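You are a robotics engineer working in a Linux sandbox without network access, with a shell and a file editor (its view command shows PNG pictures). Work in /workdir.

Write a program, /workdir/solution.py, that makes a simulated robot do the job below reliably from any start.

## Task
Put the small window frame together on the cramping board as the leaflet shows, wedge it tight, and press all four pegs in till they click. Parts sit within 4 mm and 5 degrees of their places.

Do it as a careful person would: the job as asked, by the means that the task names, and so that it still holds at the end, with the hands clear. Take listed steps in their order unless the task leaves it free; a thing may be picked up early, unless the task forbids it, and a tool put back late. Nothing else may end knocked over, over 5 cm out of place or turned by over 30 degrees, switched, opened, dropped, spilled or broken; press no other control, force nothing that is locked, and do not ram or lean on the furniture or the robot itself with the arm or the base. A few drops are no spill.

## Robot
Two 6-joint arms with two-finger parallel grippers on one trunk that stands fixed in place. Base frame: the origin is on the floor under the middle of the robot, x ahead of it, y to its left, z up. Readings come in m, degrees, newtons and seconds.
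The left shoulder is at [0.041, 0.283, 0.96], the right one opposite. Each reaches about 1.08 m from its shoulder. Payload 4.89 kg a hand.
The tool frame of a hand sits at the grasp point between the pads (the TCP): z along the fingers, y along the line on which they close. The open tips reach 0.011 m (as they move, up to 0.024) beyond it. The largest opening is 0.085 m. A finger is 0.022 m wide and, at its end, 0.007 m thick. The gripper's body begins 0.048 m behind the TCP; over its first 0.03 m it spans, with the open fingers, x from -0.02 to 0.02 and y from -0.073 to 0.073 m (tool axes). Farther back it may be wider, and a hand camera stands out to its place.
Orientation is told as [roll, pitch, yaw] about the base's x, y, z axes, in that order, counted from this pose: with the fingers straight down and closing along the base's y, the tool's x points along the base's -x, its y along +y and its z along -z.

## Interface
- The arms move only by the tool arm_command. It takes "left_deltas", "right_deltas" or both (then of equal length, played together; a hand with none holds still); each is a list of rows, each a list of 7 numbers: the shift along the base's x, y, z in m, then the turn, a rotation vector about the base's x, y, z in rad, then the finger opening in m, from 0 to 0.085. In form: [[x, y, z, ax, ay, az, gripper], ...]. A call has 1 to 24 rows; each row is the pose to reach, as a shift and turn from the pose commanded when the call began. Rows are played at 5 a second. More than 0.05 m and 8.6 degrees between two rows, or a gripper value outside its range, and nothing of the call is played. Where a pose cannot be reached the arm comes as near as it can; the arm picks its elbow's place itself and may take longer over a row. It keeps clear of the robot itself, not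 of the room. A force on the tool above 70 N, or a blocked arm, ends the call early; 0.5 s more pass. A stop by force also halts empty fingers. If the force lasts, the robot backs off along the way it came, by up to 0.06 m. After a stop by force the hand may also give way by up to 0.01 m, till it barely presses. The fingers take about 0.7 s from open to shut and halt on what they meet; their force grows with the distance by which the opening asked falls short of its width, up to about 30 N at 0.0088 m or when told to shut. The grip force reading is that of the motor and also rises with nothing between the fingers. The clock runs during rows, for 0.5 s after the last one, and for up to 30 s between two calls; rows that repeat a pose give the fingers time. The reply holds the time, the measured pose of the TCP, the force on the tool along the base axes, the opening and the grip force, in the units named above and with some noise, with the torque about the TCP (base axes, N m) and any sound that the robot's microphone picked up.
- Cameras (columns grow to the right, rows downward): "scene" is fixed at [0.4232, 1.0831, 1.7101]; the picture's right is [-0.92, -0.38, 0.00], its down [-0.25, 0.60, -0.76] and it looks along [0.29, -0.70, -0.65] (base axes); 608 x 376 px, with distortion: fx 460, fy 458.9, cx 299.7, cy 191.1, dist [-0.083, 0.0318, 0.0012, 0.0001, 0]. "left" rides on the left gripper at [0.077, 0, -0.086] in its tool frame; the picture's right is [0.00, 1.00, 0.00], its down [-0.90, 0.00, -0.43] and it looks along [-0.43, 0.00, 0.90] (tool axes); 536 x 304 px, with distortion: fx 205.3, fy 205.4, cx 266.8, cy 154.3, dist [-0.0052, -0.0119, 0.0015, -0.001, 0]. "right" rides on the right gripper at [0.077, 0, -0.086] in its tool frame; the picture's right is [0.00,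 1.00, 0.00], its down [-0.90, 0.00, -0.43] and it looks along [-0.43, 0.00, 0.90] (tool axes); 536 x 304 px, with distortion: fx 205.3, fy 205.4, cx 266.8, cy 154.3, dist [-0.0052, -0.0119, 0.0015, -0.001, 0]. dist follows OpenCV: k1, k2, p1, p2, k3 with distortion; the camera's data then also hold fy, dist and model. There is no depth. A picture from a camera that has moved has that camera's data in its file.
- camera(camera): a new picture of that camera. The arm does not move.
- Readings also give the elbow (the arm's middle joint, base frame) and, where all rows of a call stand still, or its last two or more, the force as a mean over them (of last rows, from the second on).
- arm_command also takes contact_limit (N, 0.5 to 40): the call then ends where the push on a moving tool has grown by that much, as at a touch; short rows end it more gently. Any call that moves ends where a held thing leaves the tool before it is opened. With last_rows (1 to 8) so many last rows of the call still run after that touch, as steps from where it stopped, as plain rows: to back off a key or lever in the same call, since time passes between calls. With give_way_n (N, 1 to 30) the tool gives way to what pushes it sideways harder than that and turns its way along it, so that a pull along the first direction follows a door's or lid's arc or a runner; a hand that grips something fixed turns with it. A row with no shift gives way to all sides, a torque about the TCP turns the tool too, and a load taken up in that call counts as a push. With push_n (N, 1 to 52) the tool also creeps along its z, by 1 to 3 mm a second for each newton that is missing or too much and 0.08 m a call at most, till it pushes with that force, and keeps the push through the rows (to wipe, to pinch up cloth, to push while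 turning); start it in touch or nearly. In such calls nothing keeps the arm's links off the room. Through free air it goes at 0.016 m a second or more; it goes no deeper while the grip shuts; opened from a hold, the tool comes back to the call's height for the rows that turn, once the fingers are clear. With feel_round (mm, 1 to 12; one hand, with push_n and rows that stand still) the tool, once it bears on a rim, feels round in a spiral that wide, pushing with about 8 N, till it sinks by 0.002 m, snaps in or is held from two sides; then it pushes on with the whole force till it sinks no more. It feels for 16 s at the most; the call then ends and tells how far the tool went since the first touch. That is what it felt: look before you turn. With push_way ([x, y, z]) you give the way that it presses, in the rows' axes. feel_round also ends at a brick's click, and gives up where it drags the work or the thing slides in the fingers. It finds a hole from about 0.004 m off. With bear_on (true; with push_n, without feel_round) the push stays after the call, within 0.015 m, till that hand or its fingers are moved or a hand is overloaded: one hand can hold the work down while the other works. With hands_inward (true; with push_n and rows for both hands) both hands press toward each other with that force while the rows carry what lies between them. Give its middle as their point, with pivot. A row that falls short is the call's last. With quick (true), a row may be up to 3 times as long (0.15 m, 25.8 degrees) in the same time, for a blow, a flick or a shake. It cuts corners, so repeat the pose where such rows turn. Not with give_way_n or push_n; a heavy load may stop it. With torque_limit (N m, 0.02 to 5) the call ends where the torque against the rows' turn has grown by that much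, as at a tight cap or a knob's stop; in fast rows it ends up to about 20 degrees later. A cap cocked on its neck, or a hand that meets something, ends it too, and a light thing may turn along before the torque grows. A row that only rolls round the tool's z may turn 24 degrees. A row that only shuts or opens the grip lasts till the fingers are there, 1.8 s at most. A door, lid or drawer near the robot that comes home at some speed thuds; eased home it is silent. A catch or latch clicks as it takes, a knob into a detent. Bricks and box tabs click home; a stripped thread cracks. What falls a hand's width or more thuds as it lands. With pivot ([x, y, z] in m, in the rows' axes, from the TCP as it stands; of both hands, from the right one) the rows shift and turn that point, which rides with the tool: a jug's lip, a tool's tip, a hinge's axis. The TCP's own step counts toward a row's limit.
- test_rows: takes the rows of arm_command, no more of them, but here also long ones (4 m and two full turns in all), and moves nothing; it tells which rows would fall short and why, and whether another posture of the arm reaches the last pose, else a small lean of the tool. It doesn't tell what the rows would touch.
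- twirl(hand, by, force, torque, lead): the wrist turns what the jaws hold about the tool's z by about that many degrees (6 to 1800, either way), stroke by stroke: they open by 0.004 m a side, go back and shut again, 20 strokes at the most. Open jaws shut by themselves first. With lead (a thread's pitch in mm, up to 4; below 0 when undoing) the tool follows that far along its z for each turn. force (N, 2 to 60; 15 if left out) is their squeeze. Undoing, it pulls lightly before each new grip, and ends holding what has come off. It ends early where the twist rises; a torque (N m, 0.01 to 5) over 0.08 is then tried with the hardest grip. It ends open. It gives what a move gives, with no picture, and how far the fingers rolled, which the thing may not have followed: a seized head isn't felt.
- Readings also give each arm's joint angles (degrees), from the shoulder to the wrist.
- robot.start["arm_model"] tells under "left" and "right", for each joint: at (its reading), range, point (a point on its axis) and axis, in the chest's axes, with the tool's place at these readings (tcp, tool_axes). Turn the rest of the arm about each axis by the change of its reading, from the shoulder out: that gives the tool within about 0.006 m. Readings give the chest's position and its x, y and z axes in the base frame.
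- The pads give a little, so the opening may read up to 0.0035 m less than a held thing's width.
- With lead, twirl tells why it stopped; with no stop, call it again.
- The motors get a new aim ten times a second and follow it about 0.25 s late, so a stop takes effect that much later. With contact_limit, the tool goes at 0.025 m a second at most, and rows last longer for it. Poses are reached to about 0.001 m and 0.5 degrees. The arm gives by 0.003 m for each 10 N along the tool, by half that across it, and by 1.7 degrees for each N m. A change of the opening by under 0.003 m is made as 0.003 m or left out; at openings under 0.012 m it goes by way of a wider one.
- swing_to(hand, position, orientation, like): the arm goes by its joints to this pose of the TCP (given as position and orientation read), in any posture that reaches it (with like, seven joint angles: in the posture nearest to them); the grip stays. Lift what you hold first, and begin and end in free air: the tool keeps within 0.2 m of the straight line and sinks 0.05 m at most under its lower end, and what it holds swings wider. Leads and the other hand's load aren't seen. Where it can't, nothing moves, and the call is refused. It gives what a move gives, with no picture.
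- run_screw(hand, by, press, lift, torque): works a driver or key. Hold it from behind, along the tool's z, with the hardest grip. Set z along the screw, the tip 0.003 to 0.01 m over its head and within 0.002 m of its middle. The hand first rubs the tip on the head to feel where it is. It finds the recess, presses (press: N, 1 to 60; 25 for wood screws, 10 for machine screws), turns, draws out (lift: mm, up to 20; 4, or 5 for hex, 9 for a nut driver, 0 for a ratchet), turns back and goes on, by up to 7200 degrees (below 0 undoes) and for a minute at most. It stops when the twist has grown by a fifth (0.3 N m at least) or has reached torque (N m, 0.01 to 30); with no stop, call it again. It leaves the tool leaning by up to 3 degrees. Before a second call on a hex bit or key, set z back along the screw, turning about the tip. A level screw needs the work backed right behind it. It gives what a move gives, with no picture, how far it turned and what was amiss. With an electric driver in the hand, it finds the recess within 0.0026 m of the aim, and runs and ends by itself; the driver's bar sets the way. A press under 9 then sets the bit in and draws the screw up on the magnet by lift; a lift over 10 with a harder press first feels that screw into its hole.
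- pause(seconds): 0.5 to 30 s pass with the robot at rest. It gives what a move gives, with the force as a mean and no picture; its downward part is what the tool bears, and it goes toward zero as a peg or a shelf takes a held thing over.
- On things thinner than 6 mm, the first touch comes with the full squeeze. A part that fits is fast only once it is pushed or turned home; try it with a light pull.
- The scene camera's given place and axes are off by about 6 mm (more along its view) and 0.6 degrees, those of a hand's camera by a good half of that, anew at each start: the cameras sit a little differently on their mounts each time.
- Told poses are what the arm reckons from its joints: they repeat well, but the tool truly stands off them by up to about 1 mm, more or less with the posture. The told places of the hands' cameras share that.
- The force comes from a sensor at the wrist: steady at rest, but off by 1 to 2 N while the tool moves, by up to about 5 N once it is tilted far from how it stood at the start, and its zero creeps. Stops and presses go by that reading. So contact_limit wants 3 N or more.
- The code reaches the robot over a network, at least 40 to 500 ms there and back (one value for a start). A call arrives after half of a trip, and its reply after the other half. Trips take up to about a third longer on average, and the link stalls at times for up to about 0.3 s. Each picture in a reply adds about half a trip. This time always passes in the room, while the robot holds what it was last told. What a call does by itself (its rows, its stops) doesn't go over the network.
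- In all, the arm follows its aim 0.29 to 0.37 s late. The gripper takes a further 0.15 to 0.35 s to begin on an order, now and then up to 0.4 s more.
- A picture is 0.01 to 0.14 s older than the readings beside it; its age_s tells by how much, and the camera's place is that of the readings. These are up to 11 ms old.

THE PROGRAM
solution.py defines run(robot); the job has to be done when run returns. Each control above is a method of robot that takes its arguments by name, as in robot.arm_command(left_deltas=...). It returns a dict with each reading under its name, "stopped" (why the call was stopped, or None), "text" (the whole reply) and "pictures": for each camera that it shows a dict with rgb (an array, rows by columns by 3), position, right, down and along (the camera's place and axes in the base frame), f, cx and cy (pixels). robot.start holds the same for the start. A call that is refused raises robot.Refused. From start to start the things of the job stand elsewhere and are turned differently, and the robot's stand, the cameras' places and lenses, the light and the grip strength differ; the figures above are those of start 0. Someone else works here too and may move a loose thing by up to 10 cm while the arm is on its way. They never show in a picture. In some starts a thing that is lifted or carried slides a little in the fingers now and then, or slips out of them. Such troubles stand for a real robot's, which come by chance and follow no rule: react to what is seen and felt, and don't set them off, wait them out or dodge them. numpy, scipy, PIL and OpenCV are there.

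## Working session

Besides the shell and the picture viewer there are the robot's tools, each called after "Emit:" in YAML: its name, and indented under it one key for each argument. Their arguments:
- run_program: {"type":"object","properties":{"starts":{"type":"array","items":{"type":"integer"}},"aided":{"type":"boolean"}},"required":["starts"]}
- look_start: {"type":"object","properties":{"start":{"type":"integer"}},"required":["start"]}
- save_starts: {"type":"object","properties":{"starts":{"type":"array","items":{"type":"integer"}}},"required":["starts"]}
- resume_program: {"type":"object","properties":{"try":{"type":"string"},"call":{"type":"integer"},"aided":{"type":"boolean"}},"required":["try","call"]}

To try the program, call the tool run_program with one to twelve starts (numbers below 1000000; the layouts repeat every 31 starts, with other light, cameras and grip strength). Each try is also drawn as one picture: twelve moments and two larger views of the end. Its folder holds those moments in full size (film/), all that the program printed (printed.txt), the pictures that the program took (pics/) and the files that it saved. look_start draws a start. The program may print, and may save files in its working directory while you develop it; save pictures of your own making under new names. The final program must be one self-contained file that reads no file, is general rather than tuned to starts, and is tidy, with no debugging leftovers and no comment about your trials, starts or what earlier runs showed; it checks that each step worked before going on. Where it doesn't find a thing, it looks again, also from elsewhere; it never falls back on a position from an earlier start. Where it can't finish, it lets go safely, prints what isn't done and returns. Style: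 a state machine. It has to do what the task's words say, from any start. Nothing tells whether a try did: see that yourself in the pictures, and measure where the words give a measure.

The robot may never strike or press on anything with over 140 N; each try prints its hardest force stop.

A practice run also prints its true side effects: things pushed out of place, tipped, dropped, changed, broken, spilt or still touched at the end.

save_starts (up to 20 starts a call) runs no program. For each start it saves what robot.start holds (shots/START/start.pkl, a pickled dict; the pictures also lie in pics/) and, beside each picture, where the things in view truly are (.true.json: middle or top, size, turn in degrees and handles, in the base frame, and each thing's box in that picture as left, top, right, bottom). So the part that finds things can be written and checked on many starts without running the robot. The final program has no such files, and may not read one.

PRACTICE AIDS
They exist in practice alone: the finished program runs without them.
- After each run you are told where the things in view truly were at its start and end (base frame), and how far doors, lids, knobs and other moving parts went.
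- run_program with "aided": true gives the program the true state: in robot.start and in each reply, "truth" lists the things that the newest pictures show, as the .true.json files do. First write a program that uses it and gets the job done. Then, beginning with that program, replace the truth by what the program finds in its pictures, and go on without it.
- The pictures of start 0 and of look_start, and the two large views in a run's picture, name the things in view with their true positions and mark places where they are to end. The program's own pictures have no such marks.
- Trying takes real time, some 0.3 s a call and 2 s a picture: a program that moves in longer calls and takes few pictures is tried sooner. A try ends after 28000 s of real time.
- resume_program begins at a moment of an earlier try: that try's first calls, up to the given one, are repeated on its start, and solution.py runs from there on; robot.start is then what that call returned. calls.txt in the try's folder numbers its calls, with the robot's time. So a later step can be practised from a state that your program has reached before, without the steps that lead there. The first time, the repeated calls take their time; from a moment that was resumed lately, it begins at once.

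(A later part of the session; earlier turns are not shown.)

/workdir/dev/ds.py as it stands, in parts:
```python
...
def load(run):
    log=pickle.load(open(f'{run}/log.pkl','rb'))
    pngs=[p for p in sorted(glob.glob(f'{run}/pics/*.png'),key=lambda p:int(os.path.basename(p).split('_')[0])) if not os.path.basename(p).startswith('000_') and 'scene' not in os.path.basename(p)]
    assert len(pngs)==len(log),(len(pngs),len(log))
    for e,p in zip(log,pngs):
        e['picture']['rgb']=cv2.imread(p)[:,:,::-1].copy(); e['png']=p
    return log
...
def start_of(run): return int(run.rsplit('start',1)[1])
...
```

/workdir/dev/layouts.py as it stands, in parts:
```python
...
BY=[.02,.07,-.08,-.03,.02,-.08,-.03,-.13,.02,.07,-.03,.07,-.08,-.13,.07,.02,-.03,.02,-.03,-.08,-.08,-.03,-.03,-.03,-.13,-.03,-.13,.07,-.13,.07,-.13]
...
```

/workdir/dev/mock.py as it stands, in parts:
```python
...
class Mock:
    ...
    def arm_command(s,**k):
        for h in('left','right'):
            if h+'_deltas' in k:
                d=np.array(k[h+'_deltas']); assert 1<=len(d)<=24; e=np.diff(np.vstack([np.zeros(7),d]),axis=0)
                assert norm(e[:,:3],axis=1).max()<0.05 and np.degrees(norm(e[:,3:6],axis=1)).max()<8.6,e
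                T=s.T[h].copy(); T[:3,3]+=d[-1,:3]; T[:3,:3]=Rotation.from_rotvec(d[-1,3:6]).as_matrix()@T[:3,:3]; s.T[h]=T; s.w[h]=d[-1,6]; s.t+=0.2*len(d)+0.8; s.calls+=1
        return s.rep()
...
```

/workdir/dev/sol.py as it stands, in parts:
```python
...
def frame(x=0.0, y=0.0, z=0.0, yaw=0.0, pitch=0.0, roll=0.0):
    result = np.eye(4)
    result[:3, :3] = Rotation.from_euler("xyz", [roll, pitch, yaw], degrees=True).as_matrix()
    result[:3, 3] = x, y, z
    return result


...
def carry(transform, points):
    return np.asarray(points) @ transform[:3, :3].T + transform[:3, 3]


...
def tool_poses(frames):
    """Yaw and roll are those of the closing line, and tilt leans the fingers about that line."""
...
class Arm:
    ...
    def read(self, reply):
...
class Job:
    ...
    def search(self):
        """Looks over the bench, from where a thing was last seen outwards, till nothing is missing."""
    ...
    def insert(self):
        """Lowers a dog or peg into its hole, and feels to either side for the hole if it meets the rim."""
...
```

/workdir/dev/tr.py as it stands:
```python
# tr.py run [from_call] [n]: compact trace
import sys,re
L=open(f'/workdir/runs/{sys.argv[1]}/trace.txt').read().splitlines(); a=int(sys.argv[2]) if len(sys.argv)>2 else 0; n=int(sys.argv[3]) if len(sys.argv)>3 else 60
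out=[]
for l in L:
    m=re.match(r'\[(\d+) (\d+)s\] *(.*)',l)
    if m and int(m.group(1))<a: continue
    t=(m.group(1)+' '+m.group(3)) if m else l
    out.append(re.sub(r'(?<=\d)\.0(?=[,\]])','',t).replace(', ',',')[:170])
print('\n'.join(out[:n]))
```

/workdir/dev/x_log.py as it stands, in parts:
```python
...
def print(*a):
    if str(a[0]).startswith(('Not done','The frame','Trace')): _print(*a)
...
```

```bash
cd /workdir; grep -h -B3 -A1 "  feel" runs/015_*/trace.txt | cut -c1-200; python dev/tr.py 021_start65 170 60 | grep -n "dog\|insert\|steady" | head -50
```

```text
[379 698s]    steady [0.8, 0.78, 0.88, 0.83, 0.69] [2.1, -0.6, -8.6] [-0.5, -5.8, -0.3]
[381 702s]    insert 15.2 [-0.2, 1.1, 1.3]
[382 712s]   ! [] stopped in row 2 (right hand): it sank and bears again, or is held from two sides; the com
[382 712s]    feel [3.3, 0.0, 2.4] [-0.2, 0.8, 2.4] time: 712.3
left_position: [0.5197, 0.4495, 1.0198]
--
[179 339s] insert left dog pic 46
[182 345s]    steady [0.83, 0.67, 0.7, 0.85, 0.66] [-2.7, -0.1, -0.6] [-0.2, 8.5, 0.3]
[185 350s]    insert 18.8 [-0.9, -0.7, 0.7]
[186 368s]    feel [-3.3, -6.5, 16.7] [0.7, -2.6, 7.5] time: 367.9
left_position: [0.5199, 0.4504, 1.0199]
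--
l
[188 370s]    steady [0.48, 0.61, 0.67, 0.59, 0.61] [-3.1, -0.6, -3.8] [-0.5, 7.4, 0.6]
[192 376s]    insert 13.3 [-0.3, -0.3, 1.3]
[193 394s]    feel [0.8, 5.6, 8.5] [-3.5, 0.5, 7.1] time: 393.9
left_position: [0.5199, 0.4505, 1.0199]
3:178 bring left dog pic 46
5:185 insert left dog pic 47
6:192 insert 0.0 18.3 [0,-0.2,-1.9]
7:195 insert 0.003 20.1 [0,-0.2,0.1]
8:198 insert -0.003 19.7 [0.1,-0.2,-0.1]
9:200 steady 0.8 0.8 [0,0,0] [0,0,-0]
10:202 insert 0.0 17.2 [0.3,-0.2,-3]
11:205 insert 0.003 19.8 [0.3,0,0.4]
12:208 insert -0.003 19.7 [0,0,0.3]
13:209 TROUBLE the dog did not go into its hole
14:209 recover left dog pic 49
15:209 put_down left dog pic 49
16:213 steady 0.89 0.93 [0.4,0.3,0.8] [0.2,-3.1,0]
18:220 bring left dog pic 51
20:226 insert left dog pic 52
21:232 insert 0.0 17.2 [-0.3,0.3,-2]
22:235 insert 0.003 20.1 [0.1,-0.1,0.5]
23:238 insert -0.003 17.7 [1.3,0.5,-1.4]
24:240 steady 0.8 0.81 [-2.3,-0.1,0.3] [-0.1,6.3,0.1]
25:243 insert 0.0 19.8 [-0.4,0.5,0.3]
26:247 insert 0.003 20.0 [0.2,0.2,-0.1]
27:250 insert -0.003 19.7 [-0.5,0.2,0.6]
28:251 TROUBLE the dog did not go into its hole
29:251 recover left dog pic 54
30:251 put_down left dog pic 54
31:255 steady 0.61 0.77 [2.5,0.1,-0.3] [0.1,-7.6,0.1]
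33:262 bring left dog pic 56
35:268 insert left dog pic 57
36:274 insert 0.0 19.9 [0.2,0.2,-0.1]
37:277 insert 0.003 19.9 [0,0,0.4]
38:280 insert -0.003 2.8 [3.8,-1.4,-0.2]
39:285 bring right dog pic 59
41:291 insert right dog pic 60
42:297 insert 0.0 17.5 [-0.5,-0.4,-2]
43:302 insert 0.003 20.0 [-0.4,0.2,0.4]
44:306 insert -0.003 2.2 [0.1,0.6,-1.3]
49:323 steady 1.05 1.05 [0,0,0] [0,0,0]
59:354 steady 0.34 0.96 [2.2,0.3,-0.2] [0.2,-1.1,-1.2]
```

```bash
cd /workdir; sed -n 186,193p runs/021_start65/calls.txt; cat > solution.py <<'E'
import numpy as np
def run(robot):
    s=robot.start; H='right'; w=0.014
    p0=np.array(s[H+'_position']); print(p0,s[H+'_width'],s[H+'_orientation'])
    st={'p':p0.copy(),'aim':p0.copy()}
    def cmd(rows,**o):
        r=robot.arm_command(**{H+'_deltas':[[*map(float,x),0,0,0,w] for x in rows]},**o); st['p']=np.array(r[H+'_position'])
        st['aim']=st['p'].copy() if r['stopped'] or 'push_n' in o or 'give_way_n' in o else st['aim']+rows[-1]; st['r']=r
        return r
    def go(p,step=.004,**o):
        d=p-st['aim']; n=min(22,max(1,int(np.ceil(np.linalg.norm(d)/step))))
        return cmd([d*(i+1)/n for i in range(n)]+[d],**o)
    z0=p0[2]-.034
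    def rep(): return np.round((st['p']-[p0[0],p0[1],z0])*1000,1).tolist()
    for off in [(0,0),(.001,0),(-.003,0),(0,.0015),(0,-.0015),(-.001,0),(.002,0)]:
        line=[]
        for m in 'ABC':
            top=p0+[*off,-.010]
            go(top,.01); st['aim']=st['p'].copy(); go(top,.01)
            go(top-[0,0,.022],.002,contact_limit=5.); a=rep()[2]; t=st['r']['time']
            if a<13: line.append(('in',a)); go(np.r_[st['aim'][:2],top[2]]); break
            if m=='A': go(np.r_[st['aim'][:2],z0+.002],.002,contact_limit=20.)
            if m=='B': cmd(np.zeros((2,3)),push_n=15.,feel_round=4.,push_way=[0,0,-1.])
            if m=='C': cmd(np.zeros((15,3)),push_n=15.,give_way_n=2.,push_way=[0,0,-1.])
            line.append((m,a,rep(),round(st['r']['time']-t),st['r'][H+'_orientation']))
            go(np.r_[st['aim'][:2],top[2]])
        print(off,*line)
E
```

```text
186 408.6 s arm_command
187 413.9 s arm_command
188 419.4 s arm_command
189 419.7 s camera
190 421.4 s arm_command
191 422.9 s arm_command
192 425.8 s arm_command
193 427.9 s arm_command
```

Emit:
resume_program:
  try: "021_start65"
  call: 191
  aided: true

```text
start 65: the program ran to its end; ended at 592 s after 65 calls; force stops 0; side effects: frame dog is still touched; picture: runs/022_start65/film.png
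truly, at the start (base frame, m): frame stile middle [0.816, 0.197, 0.755], turned 4.0 degrees; frame rail middle [0.729, -0.28, 0.755], turned 6.0 degrees; cramp wedge middle [0.793, 0.467, 0.752], turned 8.0 degrees; frame stile middle [0.808, 0.276, 0.755], turned 177.0 degrees; frame rail middle [0.74, -0.444, 0.755], turned 78.0 degrees; cramp wedge middle [0.871, 0.383, 0.752], turned 2.0 degrees; round dog middle [0.84, -0.353, 0.77], turned 9.0 degrees; round dog middle [0.894, -0.47, 0.77], turned -143.0 degrees; frame peg middle [1.013, -0.267, 0.773], turned -30.0 degrees; frame peg middle [0.991, -0.306, 0.773], turned -30.0 degrees; frame peg middle [0.969, -0.344, 0.773], turned -30.0 degrees; frame peg middle [0.947, -0.382, 0.773], turned -30.0 degrees
truly, at the end (base frame, m): frame stile middle [0.758, -0.029, 0.777], turned -90.0 degrees; frame rail middle [0.833, 0.065, 0.777], turned 0.0 degrees; cramp wedge middle [0.793, 0.467, 0.752], turned 8.0 degrees; frame stile middle [0.908, -0.03, 0.777], turned 90.0 degrees; frame rail middle [0.833, -0.124, 0.777], turned -180.0 degrees; cramp wedge middle [0.871, 0.383, 0.752], turned 2.0 degrees; round dog middle [0.84, -0.353, 0.77], turned 9.0 degrees; round dog middle [0.701, 0.052, 0.806], turned -68.0 degrees; frame peg middle [1.013, -0.267, 0.773], turned -30.0 degrees; frame peg middle [0.991, -0.306, 0.773], turned -30.0 degrees; frame peg middle [0.969, -0.344, 0.773], turned -30.0 degrees; frame peg middle [0.947, -0.382, 0.773], turned -30.0 degrees; leaflet middle [1.129, 0.091, 0.873], turned -102.0 degrees; baluster middle [0.738, 0.68, 0.829], turned -90.0 degrees
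truly, parts that move: power switch turns from 0 (shut) to 90 (open) degrees: 90 at the start, 90 to 90 on the way, 90 at the end
[0.7048 0.0552 0.838 ] 0.0239 [-0.1, -1.1, 26.6]
(0, 0) ('A', 18.1, [-0.1, 0.2, 2.4], 3, [-0.4, -0.8, 26.5]) ('in', 1.8)
(0.001, 0) ('in', 6.9)
(-0.003, 0) ('A', 19.8, [-2.6, 0.4, 19.6], 2, [-0.1, -1.0, 26.5]) ('B', 19.4, [-2.5, 3.1, 17.9], 18, [0.0, -0.9, 27.0]) ('C', 18.0, [-1.7, 1.2, 17.9], 4, [0.0, -1.1, 27.0])
(0, 0.0015) ('A', 17.4, [3.3, 2.9, 16.1], 2, [0.0, -1.4, 27.0]) ('B', 16.6, [1.5, 0.0, 15.6], 18, [0.3, -2.1, 28.3]) ('C', 16.1, [2.3, 1.8, 15.5], 4, [0.2, -1.3, 28.0])
(0, -0.0015) ('A', 16.1, [2.7, -0.1, 14.8], 3, [0.2, -1.5, 28.1]) ('B', 15.2, [7.3, 3.4, -8.5], 16, [0.7, 3.2, 28.5]) ('in', 2.0)
(-0.001, 0) ('in', 1.8)
(0.002, 0) ('in', 1.3)
```

```bash
cd /workdir/dev; export OMP_NUM_THREADS=1; cat > /tmp/a.py <<'E'
import sys,re; sys.path.insert(0,'/workdir/dev')
from ds import *
np.set_printoptions(suppress=True,linewidth=200,precision=1)
R=[]
for run in sorted(glob.glob('../runs/02[01]_*')):
    log=pickle.load(open(run+'/log.pkl','rb')); L=open(run+'/trace.txt').read().splitlines()
    for i,l in enumerate(L):
        m=re.search(r'\] insert (\w+) dog pic (\d+)',l)
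        r=m and re.search(r'insert 0.0 (\S+)',L[i+1])
        if not r: continue
        e=log[int(m.group(2))]; T=e['after']; dog=[p for n,p,h in T if h][0]; b=T[0][1]; side=1 if m.group(1)=='left' else -1
        t=min([t for t in e['truth'] if 'dog' in t['name']],key=lambda t:norm(dog[:3,3]-t['centre']))
        tb=board_of(start_of(run)) if 'board_of' in globals() else None
        lay=start_of(run)%31; th=np.array([(.8528 if lay in(13,17,25) else .8028)-.0975,BY[lay]+.085*side,.762])
        eh=carry(b,[-.0975,.085*side,0]); tp=tool_poses(e['tool']); A=frame(yaw=-tp[3])[:3,:3]
        d1=A@(t['centre']-dog[:3,3])*1000; d2=A@(th-eh)*1000
        R.append(np.r_[d1[:2],d2[:2],(d1-d2)[:2],t['tilt'],float(r.group(1))]); 
        print(run[-11:],e['hand'][0],tp[3:5].round(),d1,d2[:2],(d1-d2)[:2],t['tilt'],r.group(1))
R=np.array(R); print(R.mean(0),R.std(0))
E
python /tmp/a.py | sort -k99 | cut -c1-110
```

```text
020_start49 r [15. 60.] [ 1.2 -1.   0.4] [0.  0.4] [ 1.2 -1.4] 0 3.7
020_start49 r [29. 15.] [ 0.4  0.2 -0.4] [-0.2 -0.6] [0.6 0.7] 1 1.6
020_start50 r [10.  0.] [1.1 0.2 0. ] [ 0.1 -0.3] [1.1 0.5] 0 1.8
020_start50 r [24.  1.] [ 1.3 -0.1 -0.2] [ 0.2 -0.3] [1.1 0.2] 1 2.2
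020_start51 r [12. 25.] [ 0.2 -0.7  0.1] [-1.1 -1.2] [1.3 0.5] 0 1.5
020_start51 r [23.  0.] [-0.1 -0.8 -0.4] [-0.8 -1. ] [0.7 0.3] 1 1.9
020_start53 r [13. 15.] [ 0.4 -0.4 -0.3] [-0.1 -0.8] [0.5 0.4] 1 2.2
020_start53 r [29.  0.] [ 0.7 -1.   0.5] [-0.2 -0.7] [ 0.8 -0.3] 1 2.0
020_start54 r [16. 20.] [ 0.9 -0.2 -0.2] [-0.3  0.1] [ 1.2 -0.3] 1 2.4
020_start54 r [26.  0.] [0.6 0.2 0.2] [-0.1  0.2] [ 0.7 -0.1] 1 2.0
020_start55 r [ 7. 15.] [-1.  -0.2  0.5] [-1.   0.7] [ 0.1 -1. ] 0 2.1
020_start55 r [19. -0.] [0.2 0.7 0.4] [-0.6  0.9] [ 0.8 -0.3] 0 2.1
020_start56 r [16.  0.] [ 1.5 -0.9  0.2] [ 0.3 -0.9] [1.2 0.1] 0 1.8
020_start56 r [27.  0.] [ 0.7 -0.7  0.5] [-0.1 -1.1] [0.7 0.4] 1 1.5
020_start57 r [ 7. 25.] [-0.5  0.1  0.7] [-1.3 -0.3] [0.8 0.4] 0 1.9
020_start57 r [19.  0.] [0.3 0.6 0.4] [-0.7 -0.3] [1.  0.8] 1 2.1
020_start58 r [23. 15.] [ 0.  -0.3  0.5] [-0.1 -0.6] [0.1 0.3] 1 1.9
020_start58 r [31.  0.] [ 1.3 -0.9 -0.2] [ 0.1 -0.8] [ 1.2 -0.2] 0 2.0
020_start59 r [ 5. 25.] [0.3 0.4 0.2] [-0.9 -0.2] [1.2 0.6] 0 2.2
020_start59 r [20.  0.] [ 0.4  0.  -0. ] [-0.4 -0.2] [0.8 0.3] 1 1.5
020_start60 l [-10.   5.] [-0.8  0.5  0.6] [-1.3 -0. ] [0.5 0.5] 0 2.5
020_start60 l [-25.  20.] [-1.3 -0.4  0.1] [-1.  -0.4] [-0.3 -0. ] 0 1.9
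021_start61 r [ 4. 15.] [-1.4 -0.7  0.5] [-1.4 -0.8] [0.  0.1] 1 2.1
021_start61 r [18. 20.] [-2.4  0.3  0.4] [-1.4 -0.6] [-0.9  1. ] 1 2.9
021_start62 r [17. 20.] [ 0.  -0.   0.6] [0.6 0.1] [-0.6 -0.2] 0 2.7
021_start62 r [31.  5.] [ 2.1 -0.9 -2. ] [ 0.8 -0.1] [ 1.3 -0.9] 0 2.3
021_start63 r [21. -0.] [ 0.4 -0.2  0.9] [ 0.2 -0.2] [0.2 0. ] 0 1.9
021_start63 r [31. -0.] [1.5 0.3 0.3] [ 0.1 -0.2] [1.4 0.5] 1 1.9
021_start64 r [10. 45.] [-1.7  0.5 -0.4] [-0.9  1.6] [-0.8 -1.1] 1 2.3
021_start64 r [24. 15.] [-1.8  1.6  0.7] [-1.3  1.2] [-0.5  0.4] 0 2.5
021_start65 r [15.  0.] [ 1.2 -0.6  0.5] [ 0.1 -0.7] [1.1 0.1] 1 17.5
021_start65 r [26. -0.] [1.1 0.  0.1] [-0.  -0.6] [1.2 0.6] 0 17.2
021_start65 r [27.  0.] [ 1.9 -0.2 -0.3] [ 0.3 -0.5] [1.6 0.3] 0 18.3
021_start65 r [28.  0.] [ 1.5 -0.7  0.1] [-0.1 -0.4] [ 1.6 -0.2] 1 19.9
021_start66 r [17. 25.] [ 0.5 -0.6 -0.1] [-0.5 -1.1] [0.9 0.5] 1 1.6
021_start66 r [28. 20.] [-2.2  0.1 -0.9] [-0.7 -1.2] [-1.5  1.3] 1 16.9
021_start67 r [ 9. 15.] [ 0.9 -0.1  0.4] [ 0.3 -0.2] [0.6 0.1] 0 2.3
021_start67 r [21.  1.] [ 1.3 -0.1 -3.2] [ 0.4 -0.5] [0.9 0.3] 0 3.1
021_start68 r [12. 35.] [ 0.1  0.2 -0.3] [0.1 1.2] [ 0. -1.] 1 2.7
021_start68 r [26.  5.] [1.9 0.7 0. ] [0.2 1.2] [ 1.7 -0.6] 0 1.7
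021_start69 r [ 4. 50.] [ -1.    0.4 -17.9] [-0.3  0.1] [-0.8  0.3] 0 18.1
021_start69 r [19.  5.] [0.5 0.9 0.5] [-0.6  0.1] [1.1 0.8] 1 3.0
021_start70 r [29. 25.] [ 1.9  0.1 -0.2] [-0.  -0.3] [1.9 0.3] 1 17.1
021_start70 r [32. 16.] [ 0.7 -0.3 -0.2] [-0.3 -0.3] [ 1. -0.] 1 16.7
021_start71 r [23. 15.] [-2.3  0.2  0. ] [-2.3 -0.2] [-0.1  0.4] 1 2.1
021_start71 r [31.  5.] [ 1.4  0.8 -0.3] [-1.9  0.1] [3.3 0.7] 0 20.5
021_start72 r [13. 40.] [ 0.3  0.5 -0. ] [-0. -0.] [0.3 0.5] 0 2.8
021_start72 r [29.  0.] [ 1.5 -0.2 -0.4] [ 0.  -0.3] [1.4 0.1] 0 16.9
[ 0.3 -0.1 -0.4 -0.2  0.7  0.1  0.5  5.5] [1.2 0.6 0.7 0.6 0.8 0.5 0.5 6.4]
```

```bash
cd /workdir; cat > solution.py <<'E'
import numpy as np
def run(robot):
    s=robot.start; H='right'
    p0=np.array(s[H+'_position'])
    st={'p':p0.copy(),'aim':p0.copy(),'w':.014}
    def cmd(rows,**o):
        r=robot.arm_command(**{H+'_deltas':[[*map(float,x),0,0,0,st['w']] for x in rows]},**o); st['p']=np.array(r[H+'_position'])
        st['aim']=st['p'].copy() if r['stopped'] or 'push_n' in o or 'give_way_n' in o else st['aim']+rows[-1]; st['r']=r
        return r
    def go(p,step=.004,**o):
        d=p-st['aim']; n=min(22,max(1,int(np.ceil(np.linalg.norm(d)/step))))
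        return cmd([d*(i+1)/n for i in range(n)]+[d],**o)
    z0=p0[2]-.034; c=p0.copy(); c[2]=z0
    def rep(): return np.round((st['p']-c)*1000,1).tolist()
    def trial(off,F):
        top=c+[*off,.024]
        go(top,.01); st['aim']=st['p'].copy(); go(top,.01)
        go(top-[0,0,.022],.002,contact_limit=5.); a=rep(); out=[a]
        if 13<a[2]<19.2:
            go(np.r_[st['aim'][:2],z0+.002],.002,contact_limit=F); out.append(rep())
        return out
    def recentre():
        go(np.r_[c[:2],z0+.001],.002,contact_limit=25.)
        st['w']=.034; cmd(np.zeros((4,3))); go(c+[0,0,.0002]); st['w']=.014; cmd(np.zeros((4,3))); go(c+[0,0,.024])
    print(trial((0,0),20.)); recentre()
    u=np.array([np.cos(.464),np.sin(.464)]); v=np.array([-u[1],u[0]])
    for F in (20.,):
      for a,b in [(1.2,0),(-1.2,0),(0,1.2),(0,-1.2),(1.8,0),(-1.8,0),(0,1.8),(0,-1.8),(1.3,1.3),(-1.3,-1.3),(2.4,0),(-2.4,0),(0,2.4),(0,-2.4)]:
        o=trial((a*u+b*v)/1000,F); print(F,(a,b),o)
        if o[-1][2]>13:
            go(np.r_[st['aim'][:2],z0+.024]); o=trial((0,0),F); print('   back',o)
            if o[-1][2]>13: return
        recentre()
E
```

```text
(no output)
```

Emit:
resume_program:
  try: "021_start65"
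  call: 191

```text
start 65: the program ran to its end; ended at 684 s after 141 calls; force stops 0; side effects: frame dog is still touched; picture: runs/023_start65/film.png
truly, at the start (base frame, m): frame stile middle [0.816, 0.197, 0.755], turned 4.0 degrees; frame rail middle [0.729, -0.28, 0.755], turned 6.0 degrees; cramp wedge middle [0.793, 0.467, 0.752], turned 8.0 degrees; frame stile middle [0.808, 0.276, 0.755], turned 177.0 degrees; frame rail middle [0.74, -0.444, 0.755], turned 78.0 degrees; cramp wedge middle [0.871, 0.383, 0.752], turned 2.0 degrees; round dog middle [0.84, -0.353, 0.77], turned 9.0 degrees; round dog middle [0.894, -0.47, 0.77], turned -143.0 degrees; frame peg middle [1.013, -0.267, 0.773], turned -30.0 degrees; frame peg middle [0.991, -0.306, 0.773], turned -30.0 degrees; frame peg middle [0.969, -0.344, 0.773], turned -30.0 degrees; frame peg middle [0.947, -0.382, 0.773], turned -30.0 degrees
truly, at the end (base frame, m): frame stile middle [0.758, -0.029, 0.777], turned -90.0 degrees; frame rail middle [0.833, 0.065, 0.777], turned 0.0 degrees; cramp wedge middle [0.793, 0.467, 0.752], turned 8.0 degrees; frame stile middle [0.908, -0.03, 0.777], turned 90.0 degrees; frame rail middle [0.833, -0.124, 0.777], turned -180.0 degrees; cramp wedge middle [0.871, 0.383, 0.752], turned 2.0 degrees; round dog middle [0.705, 0.054, 0.796], turned -119.0 degrees; frame peg middle [1.013, -0.267, 0.773], turned -30.0 degrees; frame peg middle [0.991, -0.306, 0.773], turned -30.0 degrees; frame peg middle [0.969, -0.344, 0.773], turned -30.0 degrees; frame peg middle [0.947, -0.382, 0.773], turned -30.0 degrees; leaflet middle [1.129, 0.091, 0.873], turned -102.0 degrees
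[[-0.4, 0.3, 18.1], [-0.1, 0.2, 2.4]]
20.0 (1.2, 0) [[0.8, 0.3, 1.8]]
20.0 (-1.2, 0) [[-0.4, -0.3, 2.2]]
20.0 (0, 1.2) [[-0.3, 0.5, 2.2]]
20.0 (0, -1.2) [[0.7, -0.8, 11.2]]
20.0 (1.8, 0) [[1.2, 0.7, 18.7], [1.1, 0.4, 2.5]]
20.0 (-1.8, 0) [[-0.7, -1.0, 17.9], [-1.1, -0.8, 6.4]]
20.0 (0, 1.8) [[-0.9, 0.4, 1.3]]
20.0 (0, -1.8) [[0.5, -0.6, 16.1], [0.5, -0.8, 3.0]]
20.0 (1.3, 1.3) [[0.7, 1.3, 19.3]]
   back [[0.2, -0.1, 1.9]]
20.0 (-1.3, -1.3) [[-0.2, -0.9, 18.2], [-0.6, -0.8, 2.4]]
20.0 (2.4, 0) [[2.0, 1.5, 19.9]]
   back [[0.0, 0.0, 17.3], [-0.5, -0.2, 2.5]]
20.0 (-2.4, 0) [[-2.1, -0.9, 17.5], [-1.6, -0.8, 6.3]]
20.0 (0, 2.4) [[-1.1, 2.0, 19.7]]
   back [[0.3, -0.1, 16.5], [0.1, -0.3, 2.1]]
20.0 (0, -2.4) [[0.9, -1.3, 18.2], [0.6, -0.8, 3.4]]
```

```bash
cd /workdir/dev; export OMP_NUM_THREADS=1; cat > /tmp/a.py <<'E'
import sys,re; sys.path.insert(0,'/workdir/dev')
from ds import *
np.set_printoptions(suppress=True,linewidth=200,precision=1)
n=0
for run in sorted(glob.glob('../runs/02[01]_*')+glob.glob('../runs/01[5-9]_*')):
    if not os.path.exists(run+'/log.pkl'): continue
    log=pickle.load(open(run+'/log.pkl','rb')); last=None
    for i,e in enumerate(log):
        h=[(nm,p) for nm,p,hd in e['things'] or [] if hd]
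        if not h or not e['truth']: last=None; continue
        if last==h[0][0]: continue
        nm,p=h[0]; last=nm; n+=1
        c=[t for t in e['truth'] if t['name'].endswith(nm)]
        if not c: continue
        t=min(c,key=lambda t:norm(p[:3,3]-t['centre'])); tp=tool_poses(e['tool'])
        d=frame(yaw=-tp[3])[:3,:3]@(t['centre']-p[:3,3])*1000
        if norm(d)>3.5 or t['tilt']>2 and abs(p[2,0])<.01 and nm not in('dog','peg') or t['tilt']>2 and p[2,0]>.99: print(run[-11:],i,nm,tp[3:5].round(),d,t['tilt'])
print(n)
E
python /tmp/a.py; grep -h -B1 "left the tool" ../runs/02[01]_*/trace.txt ../runs/01[5-9]*/trace.txt | grep -v "^--" | cut -c1-60 | paste - - 
```

```text
/015_start0 34 rail [-0.  1.] [ 0.2  0.2 -5. ] 1
/015_start5 39 stile [90.  0.] [-1.  -0.7 -4.2] 0
/015_start8 39 stile [89.  0.] [-0.7 -0.3 -4.6] 0
/015_start8 54 wedge [-110.   -0.] [ 3.2 -3.5 -0.3] 2
/015_start8 58 wedge [70. -0.] [ 1.2  2.2 -9.8] 0
/015_start8 62 wedge [-108.   -0.] [ -0.2  -0.9 -10.1] 0
/016_start9 19 stile [-90.  -0.] [-0.   0.3 -4. ] 0
/017_start4 19 stile [90. -0.] [-1.8 -0.8 -4.6] 0
018_start17 26 stile [-90.   5.] [ 9.5  0.4 -0.4] 1
/018_start8 19 stile [-90.  -0.] [-0.5 -0.2 -4.7] 0
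/018_start8 208 peg [-45. -40.] [ 0.3 -1.6  3.6] 1
020_start52 55 stile [90.  0.] [-38.9   0.5   0.4] 0
020_start53 41 stile [90.  0.] [-2.2 -0.7 -3. ] 0
020_start53 56 wedge [-110.   -0.] [ 4.4  0.5 -0.6] 2
020_start58 72 stile [-90.  25.] [13.2  0.7 -0.1] 0
021_start64 97 peg [20.  1.] [-1.   1.2  0.7] 3
021_start67 64 wedge [-108.   20.] [ 3.7  1.7 -0.9] 1
021_start68 87 peg [25.  2.] [1.4 1.3 0.2] 3
021_start69 19 stile [-90.  20.] [-1.3 -1.  -5. ] 0
021_start69 58 dog [ 4. 50.] [ -1.    0.4 -17.9] 0
021_start69 120 peg [ 5. -0.] [-0.1  1.  -0.1] 3
519
[152 311s] put_down near stile pic 41	[154 314s]   ! [] stopped in row 6 (left hand): the held thi
[255 578s] put_down right wedge pic 62	[257 585s]   ! [] stopped in row 19 (left hand): the held th
[86 202s] put_down left rail pic 27	[89 212s]   ! [] stopped in row 9 (right hand): the held thi
[209 442s] put_down left dog pic 49	[211 446s]   ! [] stopped in row 12 (right hand): the held t
[45 105s] put_down far stile pic 19	[47 108s]   ! [] stopped in row 5 (left hand): the held thin
[225 423s] put_down left wedge pic 56	[226 425s]   ! [] stopped in row 3 (left hand): the held thi
[237 444s] put_down left wedge pic 59	[239 447s]   ! [] stopped in row 4 (left hand): the held thi
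[189 386s] insert left dog pic 48	[190 388s]   ! [] stopped in row 3 (right hand): the held th
[379 753s] insert near left peg pic 93	[381 758s]   ! [] stopped in row 13 (right hand): the held t
[197 413s] insert left dog pic 52	[199 418s]   ! ['heard: thud'] stopped in row 11 (right hand
[186 368s] insert left dog pic 48	[188 371s]   ! [] stopped in row 5 (right hand): the held th
```

```bash
cd /workdir; for f in $(grep -l "left the tool" runs/02[01]_*/trace.txt runs/01[5-9]*/trace.txt); do d=$(dirname $f); echo "$d $(grep -B1 -m1 'left the tool' $f | head -1 | cut -c1-50) :: $(tail -1 $d/printed.txt | cut -c1-70) :: $(grep -A12 -m1 'left the tool' $f | grep -m1 found | cut -c1-90)"; done; cat runs/021_start70/printed.txt | head -5;  grep -h DROP runs/01[78]*/trace.txt | grep dog | cut -c1-150
```

```text
runs/020_start49 [152 311s] put_down near stile pic 41 :: The frame is together, wedged and pegged. :: [162 328s]   found stile [0.795, 0.2, 0.755] [-1.0, 0.06, 0.0] 0.9 pic 43
runs/021_start62 [255 578s] put_down right wedge pic 62 :: Not done: right wedge, far left peg, far right peg, near left peg, nea :: [265 598s]   found wedge [0.746, 0.322, 0.749] [0.59, -0.8, 0.07] 0.89 pic 64
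runs/021_start69 [86 202s] put_down left rail pic 27 :: Not done: near right peg :: [97 226s]   found rail [0.776, -0.077, 0.777] [0.99, 0.12, -0.0] 0.96 pic 29
runs/021_start70 [209 442s] put_down left dog pic 49 :: Not done: right dog, left wedge, right wedge, far left peg, far right  :: [223 484s]   found dog [0.827, 0.167, 0.774] [-1.0, -0.02, -0.0] 0.79 pic 53
runs/021_start72 [45 105s] put_down far stile pic 19 :: Not done: far right peg, near left peg, near right peg :: [55 120s]   found stile [0.913, 0.33, 0.755] [1.0, 0.0, -0.0] 0.94 pic 21
runs/015_start0 [225 423s] put_down left wedge pic 56 :: The frame is together, wedged and pegged. :: [230 430s]   found wedge [0.877, 0.471, 0.752] [0.96, 0.29, -0.0] (1.0, 1.0) pic 56
runs/015_start9 [189 386s] insert left dog pic 48 :: Not done: near right peg :: [200 410s]   found dog [0.793, -0.417, 0.77] [-0.0, 0.0, 1.0] (0.86, 0.65) pic 51
runs/016_start9 [197 413s] insert left dog pic 52 :: Not done: right dog, left wedge, right wedge, far left peg, far right  :: [229 540s]   found dog [1.081, -0.207, 0.752] [0.97, 0.24, 0.0] 0.72 pic 65
runs/017_start8 [186 368s] insert left dog pic 48 ::  :: [198 387s]   found dog [0.983, -0.233, 0.752] [-0.34, 0.94, -0.0] 0.98 pic 50
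Not done: right dog, left wedge, right wedge, far left peg, far right peg, near left peg, near right peg
[191 373s]   DROP dog [-0.072, 0.046, 0.08] bottom 0.812 -> [([-0.053, 0.074, 0.042], -179.0, 90)]
[190 375s]   DROP dog [0.169, -0.272, 0.031] bottom 0.763 -> [([0.177, -0.253, -0.01], -159.0, 90)]
[236 494s]   DROP dog [-0.089, 0.067, 0.08] bottom 0.812 -> [([-0.469, 0.087, -0.75], -169.0, 90)]
[269 596s]   DROP dog [0.076, -0.095, 0.08] bottom 0.812 -> [([-0.469, 0.088, -0.75], -169.0, 90), ([0.084, -0.103, 0.061], 24.0, 7)]
[247 649s]   DROP dog [0.023, -0.167, 0.067] bottom 0.799 -> [([0.039, -0.246, -0.01], -172.0, 90)]
[214 498s]   DROP dog [-0.011, -0.011, 0.08] bottom 0.812 -> [([-0.008, -0.012, 0.03], 101.0, 0)]
[243 579s]   DROP dog [-0.077, 0.063, 0.082] bottom 0.814 -> [([-0.062, 0.048, 0.06], 113.0, 20)]
[190 405s]   DROP dog [-0.135, -0.361, 0.03] bottom 0.762 -> [([-0.138, -0.403, 0.008], -32.0, 0)]
[240 526s]   DROP dog [-0.01, -0.315, 0.032] bottom 0.764 -> [([0.028, -0.307, -0.01], -117.0, 90)]
[283 682s]   DROP dog [0.012, -0.311, 0.035] bottom 0.785 -> [([-0.056, -0.448, -0.01], 56.0, 90)]
[219 490s]   DROP dog [0.095, -0.417, 0.082] bottom 0.814 -> [([0.159, -0.906, -0.75], -155.0, 90)]
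[192 379s]   DROP dog [-0.049, 0.011, 0.08] bottom 0.812 -> [([-0.054, 0.036, 0.042], -158.0, 90), ([0.177, -0.259, -0.01], -81.0, 90)]
[249 624s]   DROP dog [-0.077, 0.048, 0.07] bottom 0.814 -> [([0.262, 0.148, -0.75], -97.0, 90)]
[279 574s]   DROP dog [0.062, -0.323, 0.085] bottom 0.817 -> [([0.07, -0.349, 0.032], 122.0, 0)]
[440 1209s]   DROP dog [-0.075, 0.025, 0.079] bottom 0.811 -> [([-0.311, 0.009, -0.75], -174.0, 90)]
[253 498s]   DROP dog [0.139, -0.277, 0.066] bottom 0.798 -> [([0.199, -0.197, -0.01], -140.0, 90)]
[276 598s]   DROP dog [0.177, -0.209, 0.056] bottom 0.806 -> [([0.218, -0.222, -0.01], -136.0, 90)]
[299 705s]   DROP dog [0.004, -0.316, 0.044] bottom 0.794 -> [([-0.005, -0.333, -0.01], -6.0, 90)]
[200 396s]   DROP dog [0.061, -0.128, 0.08] bottom 0.812 -> [([-0.062, -0.217, -0.01], -62.0, 90)]
[275 643s]   DROP dog [-0.104, -0.226, 0.037] bottom 0.775 -> [([-0.101, -0.217, -0.01], 132.0, 90)]
```

```bash
cd /workdir; for s in 64 71; do echo == $s; awk '/DROP/{f=1} f' runs/021_start$s/trace.txt | grep -v "recall\|snap\|  press \|press_in\|  insert 0.0 [12]\.\|recover" | sed 's/, /,/g; s/\.0\([],]\)/\1/g; s/ [0-9]*s\]//' | cut -c1-150 | awk '{k=$2 $3 $4 $5; if(c[k]++<4) print}' | head -42; done
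```

```text
== 64
[341   DROP peg [0.095,-0.192,0.071] bottom 0.808 -> [([0.114,-0.205,-0.017],123,90)]
[341   TROUBLE the part slipped from the fingers
[342 search far right peg pic 78
[349   found peg [0.92,-0.287,0.745] [0.84,0.54,-0] 1.05 pic 80
[355    confirm peg [0.92,-0.287,0.745] [(0.96,[0.92,-0.287,0.745],[0.84,0.54,-0]),(0.92,[0.919,-0.287,0.747],[0.84,0.54,-0.04]),(0.77,[0.921,-0.287,0
[355 bring far right peg pic 84
[357    plan right transfer 0.0 [0.89,-0.327,0.802,1.469,0,-0] [0.904,-0.176,0.822,6.661,-0,0]
[361 insert far right peg pic 85
[384 bring near left peg pic 89
[386    plan right transfer 0.0 [0.891,-0.371,0.801,-9.582,0,0] [0.764,0.015,0.822,20.628,-0,0]
[390 insert near left peg pic 90
[395   DROP peg [-0.019,0.031,0.075] bottom 0.812 -> [([-0.01,-0.004,0.025],30,0)]
[395   TROUBLE the part slipped from the fingers
[396 search near left peg pic 90
[403   found peg [0.795,-0.086,0.787] [-0.02,0.05,1] 1.03 pic 92
[409    confirm peg [0.795,-0.086,0.787] [(1.03,[0.795,-0.087,0.787],[0,0.05,1]),(0.66,[0.792,-0.088,0.787],[0.13,0.09,0.99]),(0.65,[0.796,-0.085,0.78
[409 bring near left peg pic 96
[411    plan right transfer 0.2 [0.795,-0.086,0.818,0.74,0,-0] [0.764,0.014,0.822,19.886,0.783,2.918]
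[415 insert near left peg pic 97
[441 bring near right peg pic 101
[441 drag near right peg [155.5,-111.6,-46] 90.0 pic 101
[441   TROUBLE there is no way to get at the peg
[445 bring near right peg pic 103
[445 drag near right peg [156.2,-111.1,-46] 90.0 pic 103
[445   TROUBLE there is no way to get at the peg
[449 bring near right peg pic 105
[449 drag near right peg [156.2,-111.1,-46] 90.0 pic 105
[449   TROUBLE there is no way to get at the peg
[453 bring near right peg pic 107
[453 drag near right peg [156.2,-111.1,-46] 90.0 pic 107
[453   TROUBLE there is no way to get at the peg
[497 finish near right peg pic 129
[499 end [('far stile',[-0.1,-0.3,-0]),('left rail',[-0.2,-0.3,-0]),('right rail',[0.5,-0.4,-0]),('near stile',[-0.5,0.3,-0]),('left dog',[0.4,0.4,-2.
== 71
[305   DROP peg [0.087,-0.218,0.056] bottom 0.793 -> [([0.086,-0.244,0.011],5,0)]
[305   TROUBLE the part slipped from the fingers
[306 search far left peg pic 72
[313   found peg [0.89,-0.174,0.773] [-0,-0,1] 0.89 pic 74
[313 bring far left peg pic 75
[315    plan right transfer 2.6 [0.883,-0.306,0.805,3.592,35,0] [0.896,0.16,0.824,38.722,35,0]
[319 insert far left peg pic 76
[323   DROP peg [0.092,-0.199,0.074] bottom 0.81 -> [([0.004,-0.245,-0.017],93,90)]
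[323   TROUBLE the part slipped from the fingers
[324 search far left peg pic 76
[331   found peg [0.81,-0.174,0.747] [1,0.06,-0] 0.9 pic 78
[337    confirm peg [0.81,-0.174,0.747] [(0.84,[0.809,-0.174,0.745],[1,0.06,-0]),(0.92,[0.809,-0.174,0.747],[1,0.06,-0.03]),(0.61,[0.81,-0.174,0.745],
[337 bring far left peg pic 82
[339    plan right transfer 2.6 [0.883,-0.218,0.805,5.502,35,0] [0.896,0.16,0.824,35.648,35,0]
[343 insert far left peg pic 83
[347   DROP peg [0.096,-0.029,0.075] bottom 0.812 -> [([0.056,0.018,0.005],29,90)]
[347   TROUBLE the part slipped from the fingers
[348 search far left peg pic 83
[358   found peg [0.861,0.088,0.767] [0.49,-0.87,0] 0.84 pic 85
[365    confirm peg [0.861,0.088,0.767] [(1.01,[0.861,0.088,0.767],[0.49,-0.87,0]),(0.94,[0.861,0.088,0.767],[0.49,-0.87,-0.03]),(0.85,[0.861,0.087,0.
[365 bring far left peg pic 89
[367    plan left stopover 8.2 [0.852,0.083,0.787,27.151,10,0] [0.698,0.425,0.766,45.224,0,0]
[371 put_down far left peg pic 90
[375    steady 0.45 1.0 [0.1,0.2,1.7] [-0.2,-0.5,2.3]
[377    down 1.8
[382 bring far left peg pic 92
[384    plan left transfer 2.4 [0.882,-0.168,0.804,-41.51,35,0] [0.894,0.167,0.824,-6.562,35,0]
[388 insert far left peg pic 93
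[411 bring far right peg pic 97
[414    plan right transfer 0.7 [0.887,-0.262,0.806,0.1,15,0] [0.901,-0.025,0.826,15.294,15,0]
[418 insert far right peg pic 98
[422   DROP peg [0.09,-0.267,0.047] bottom 0.784 -> [([0.093,-0.271,0.007],-18,90)]
[422   TROUBLE the part slipped from the fingers
[423 search far right peg pic 98
[430   found peg [0.899,-0.2,0.769] [0.31,0.95,-0] 0.91 pic 100
[436    confirm peg [0.899,-0.2,0.769] [(0.86,[0.9,-0.199,0.769],[0.31,0.95,-0]),(0.84,[0.899,-0.2,0.773],[0.33,0.94,-0.12]),(0.79,[0.9,-0.199,0.769],
[436 bring far right peg pic 104
[438    plan right stopover 7.1 [0.898,-0.199,0.789,-20.347,15,-0] [0.707,-0.291,0.765,-45.008,-0,0]
[442 put_down far right peg pic 105
[445    steady 1.04 1.04 [0,0,0] [-0,-0,-0]
[447    down -0.7
[452 bring far right peg pic 107
```

```bash
cd /workdir; cat > dev/pt.sh <<'E'
# pt.sh run from_call n: compact trace without routine lines
python /workdir/dev/tr.py $1 $2 9999 | grep -v "recall\|snap\|^[0-9]* press \|press_in\|insert 0.0 [12]\.\| recover\|confirm\| search\|part slipped" | cut -c1-140 | awk '{k=$2 $3 $4 $5 $6 $7 $8; if(c[k]++<3) print}' | head -$3
E
sh dev/pt.sh 021_start71 452 26; echo; sh dev/pt.sh 021_start72 $(grep -m1 DROP runs/021_start72/trace.txt | sed 's/^\[\([0-9]*\).*/\1/') 26; echo; sh dev/pt.sh 021_start69 $(grep -m1 DROP runs/021_start69/trace.txt | sed 's/^\[\([0-9]*\).*/\1/') 44
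```

```text
452 bring far right peg pic 107
454 plan right transfer 5.8 [0.724,-0.266,0.766,47.546,-50,0] [0.884,-0.03,0.823,15.136,40,0]
458 insert far right peg pic 108
463 insert 0.0 3.8 [1.6,-0.2,-0.8]
480 bring near left peg pic 112
483 plan left transfer 5.9 [0.724,0.404,0.766,-45.795,-50,0] [0.745,0.169,0.823,-9.892,40,-0]
487 insert near left peg pic 113
510 bring near right peg pic 117
512 plan left stopover 8.9 [0.808,-0.164,0.766,91.775,-25,0] [0.703,0.431,0.766,44.368,-0.574,-1.692]
517 TROUBLE the grip on the peg is not right
525 bring near right peg pic 121
529 plan right stopover 8.4 [0.806,-0.185,0.766,95.727,25,0] [0.704,-0.2,0.766,45.811,-0.597,-1.676]
533 put_down near right peg pic 123
536 DROP peg [0.001,-0.245,0.005] bottom 0.762 -> [([-0.002,-0.246,-0.017],96,90)]
545 found peg [0.804,-0.176,0.745] [1,0.1,-0] 1.08 pic 125
551 bring near right peg pic 129
553 plan right stopover 7.3 [0.804,-0.179,0.765,90.973,15,0] [0.706,-0.199,0.765,45.035,0,-0]
557 put_down near right peg pic 130
560 steady 0.64 1.0 [0.7,-0.1,-0.1] [-0.2,-2.8,3.4]
562 down -0.6
567 bring near right peg pic 132
567 TROUBLE there is no clear way for the arm
571 bring near right peg pic 134
571 TROUBLE there is no clear way for the arm
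575 bring near right peg pic 136
575 TROUBLE there is no clear way for the arm

328 DROP peg [0.101,-0.228,0.068] bottom 0.805 -> [([0.089,-0.214,-0.017],175,90)]
336 found peg [0.892,-0.243,0.745] [0.09,1,0] 1.07 pic 81
342 bring far left peg pic 85
344 plan right transfer 1.1 [0.902,-0.442,0.806,-10.746,20,0] [0.897,0.063,0.826,28.021,20,-0]
348 insert far left peg pic 86
352 DROP peg [0.104,-0.334,0.081] bottom 0.818 -> [([0.103,-0.36,0.027],-11,0)]
360 found peg [0.907,-0.39,0.789] [-0.02,0.02,1] 1.02 pic 88
366 bring far left peg pic 92
368 plan right transfer 1.0 [0.902,-0.394,0.823,48.374,20,-0] [0.897,0.063,0.825,20.123,20.487,1.816]
372 insert far left peg pic 93
397 bring far right peg pic 97
399 plan right transfer 0.1 [0.896,-0.355,0.802,-6.112,5,0] [0.902,-0.125,0.822,12.741,5,-0]
403 insert far right peg pic 98
407 DROP peg [0.099,-0.174,0.074] bottom 0.811 -> [([0.107,-0.185,-0.013],-127,77)]
415 found peg [0.91,-0.215,0.749] [-0.98,0.03,0.21] 0.9 pic 100
421 bring far right peg pic 104
421 drag far right peg [7.4,-89.6,-42.2] 77.4 pic 104
421 TROUBLE there is no way to get at the peg
425 bring far right peg pic 106
425 drag far right peg [7.3,-89.8,-42.2] 77.4 pic 106
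425 TROUBLE there is no way to get at the peg
429 bring far right peg pic 108
429 drag far right peg [7.2,-89.9,-42.2] 77.4 pic 108
429 TROUBLE there is no way to get at the peg
435 bring far right peg pic 111
435 drag far right peg [7.1,-89.8,-42.2] 77.4 pic 111

339 DROP peg [0.101,0.024,0.075] bottom 0.811 -> [([0.101,-0.004,0.055],29,0)]
349 found peg [0.906,-0.134,0.817] [-0.01,0,1] 1.06 pic 81
355 bring far left peg pic 85
357 plan right transfer 0.5 [0.905,-0.136,0.851,67.621,10,-0] [0.901,-0.036,0.826,19.716,10.213,0.793]
361 insert far left peg pic 86
384 bring far right peg pic 90
386 plan right transfer 0.0 [0.91,-0.496,0.802,-20.448,0,0] [0.904,-0.225,0.822,5.628,-0,-0]
390 insert far right peg pic 91
394 DROP peg [0.105,-0.331,0.067] bottom 0.804 -> [([0.105,-0.364,0.011],10,9)]
402 found peg [0.909,-0.491,0.769] [-0,-0,1] 0.64 pic 93
402 bring far right peg pic 94
404 plan right transfer 0.0 [0.909,-0.54,0.803,-23.842,0,0] [0.904,-0.225,0.822,2.229,-0,-0]
408 insert far right peg pic 95
412 DROP peg [0.101,-0.144,0.076] bottom 0.813 -> [([0.101,-0.163,0.025],25,0)]
420 found peg [0.906,-0.293,0.786] [0.01,0,1] 0.94 pic 97
426 bring far right peg pic 101
428 plan right transfer 0.3 [0.906,-0.293,0.822,-3.57,0,0] [0.904,-0.225,0.826,5.539,0.328,-0]
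432 insert far right peg pic 102
437 insert 0.0 7.1 [0.3,-0.9,-0.9]
455 bring near left peg pic 106
457 plan right transfer 0.0 [0.911,-0.408,0.802,-11.321,0,0] [0.764,-0.035,0.822,19.61,-0,-0]
461 insert near left peg pic 107
484 bring near right peg pic 111
488 plan right transfer 0.0 [0.909,-0.491,0.8,-7.842,0,0] [0.763,-0.225,0.822,3.06,-0,0]
492 insert near right peg pic 113
496 DROP peg [-0,-0.166,0.074] bottom 0.811 -> [([0.012,-0.188,0.003],-12,0)]
504 found peg [0.816,-0.32,0.765] [-0.03,0.04,1] 1.02 pic 115
510 bring near right peg pic 119
512 plan right transfer 0.1 [0.816,-0.318,0.796,-6.812,0,0] [0.764,-0.225,0.822,4.802,0,2.872]
516 insert near right peg pic 120
521 insert 0.0 24.9 [0.5,0,1.3]
524 insert 0.003 24.9 [0.1,0,0.2]
528 insert -0.003 24.9 [0.5,-0.2,0]
530 steady 0.33 0.65 [-3.6,0,0.1] [-0,7.5,0]
532 insert 0.0 24.5 [1,0.8,0.8]
535 insert 0.003 24.9 [-0.1,0.7,1]
538 insert -0.003 24.3 [0.7,-0.2,1.1]
539 TROUBLE the peg did not go into its hole
539 put_down near right peg pic 122
543 steady 0.37 0.59 [3.7,0.6,-0.2] [0.6,-7.4,0.2]
545 down -0.3
550 lost peg [0.705,0.23,0.765] (0.22,1.0) pic 123
557 found peg [0.695,0.211,0.745] [-0.47,-0.88,0] 1.09 pic 126
563 bring near right peg pic 130
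```

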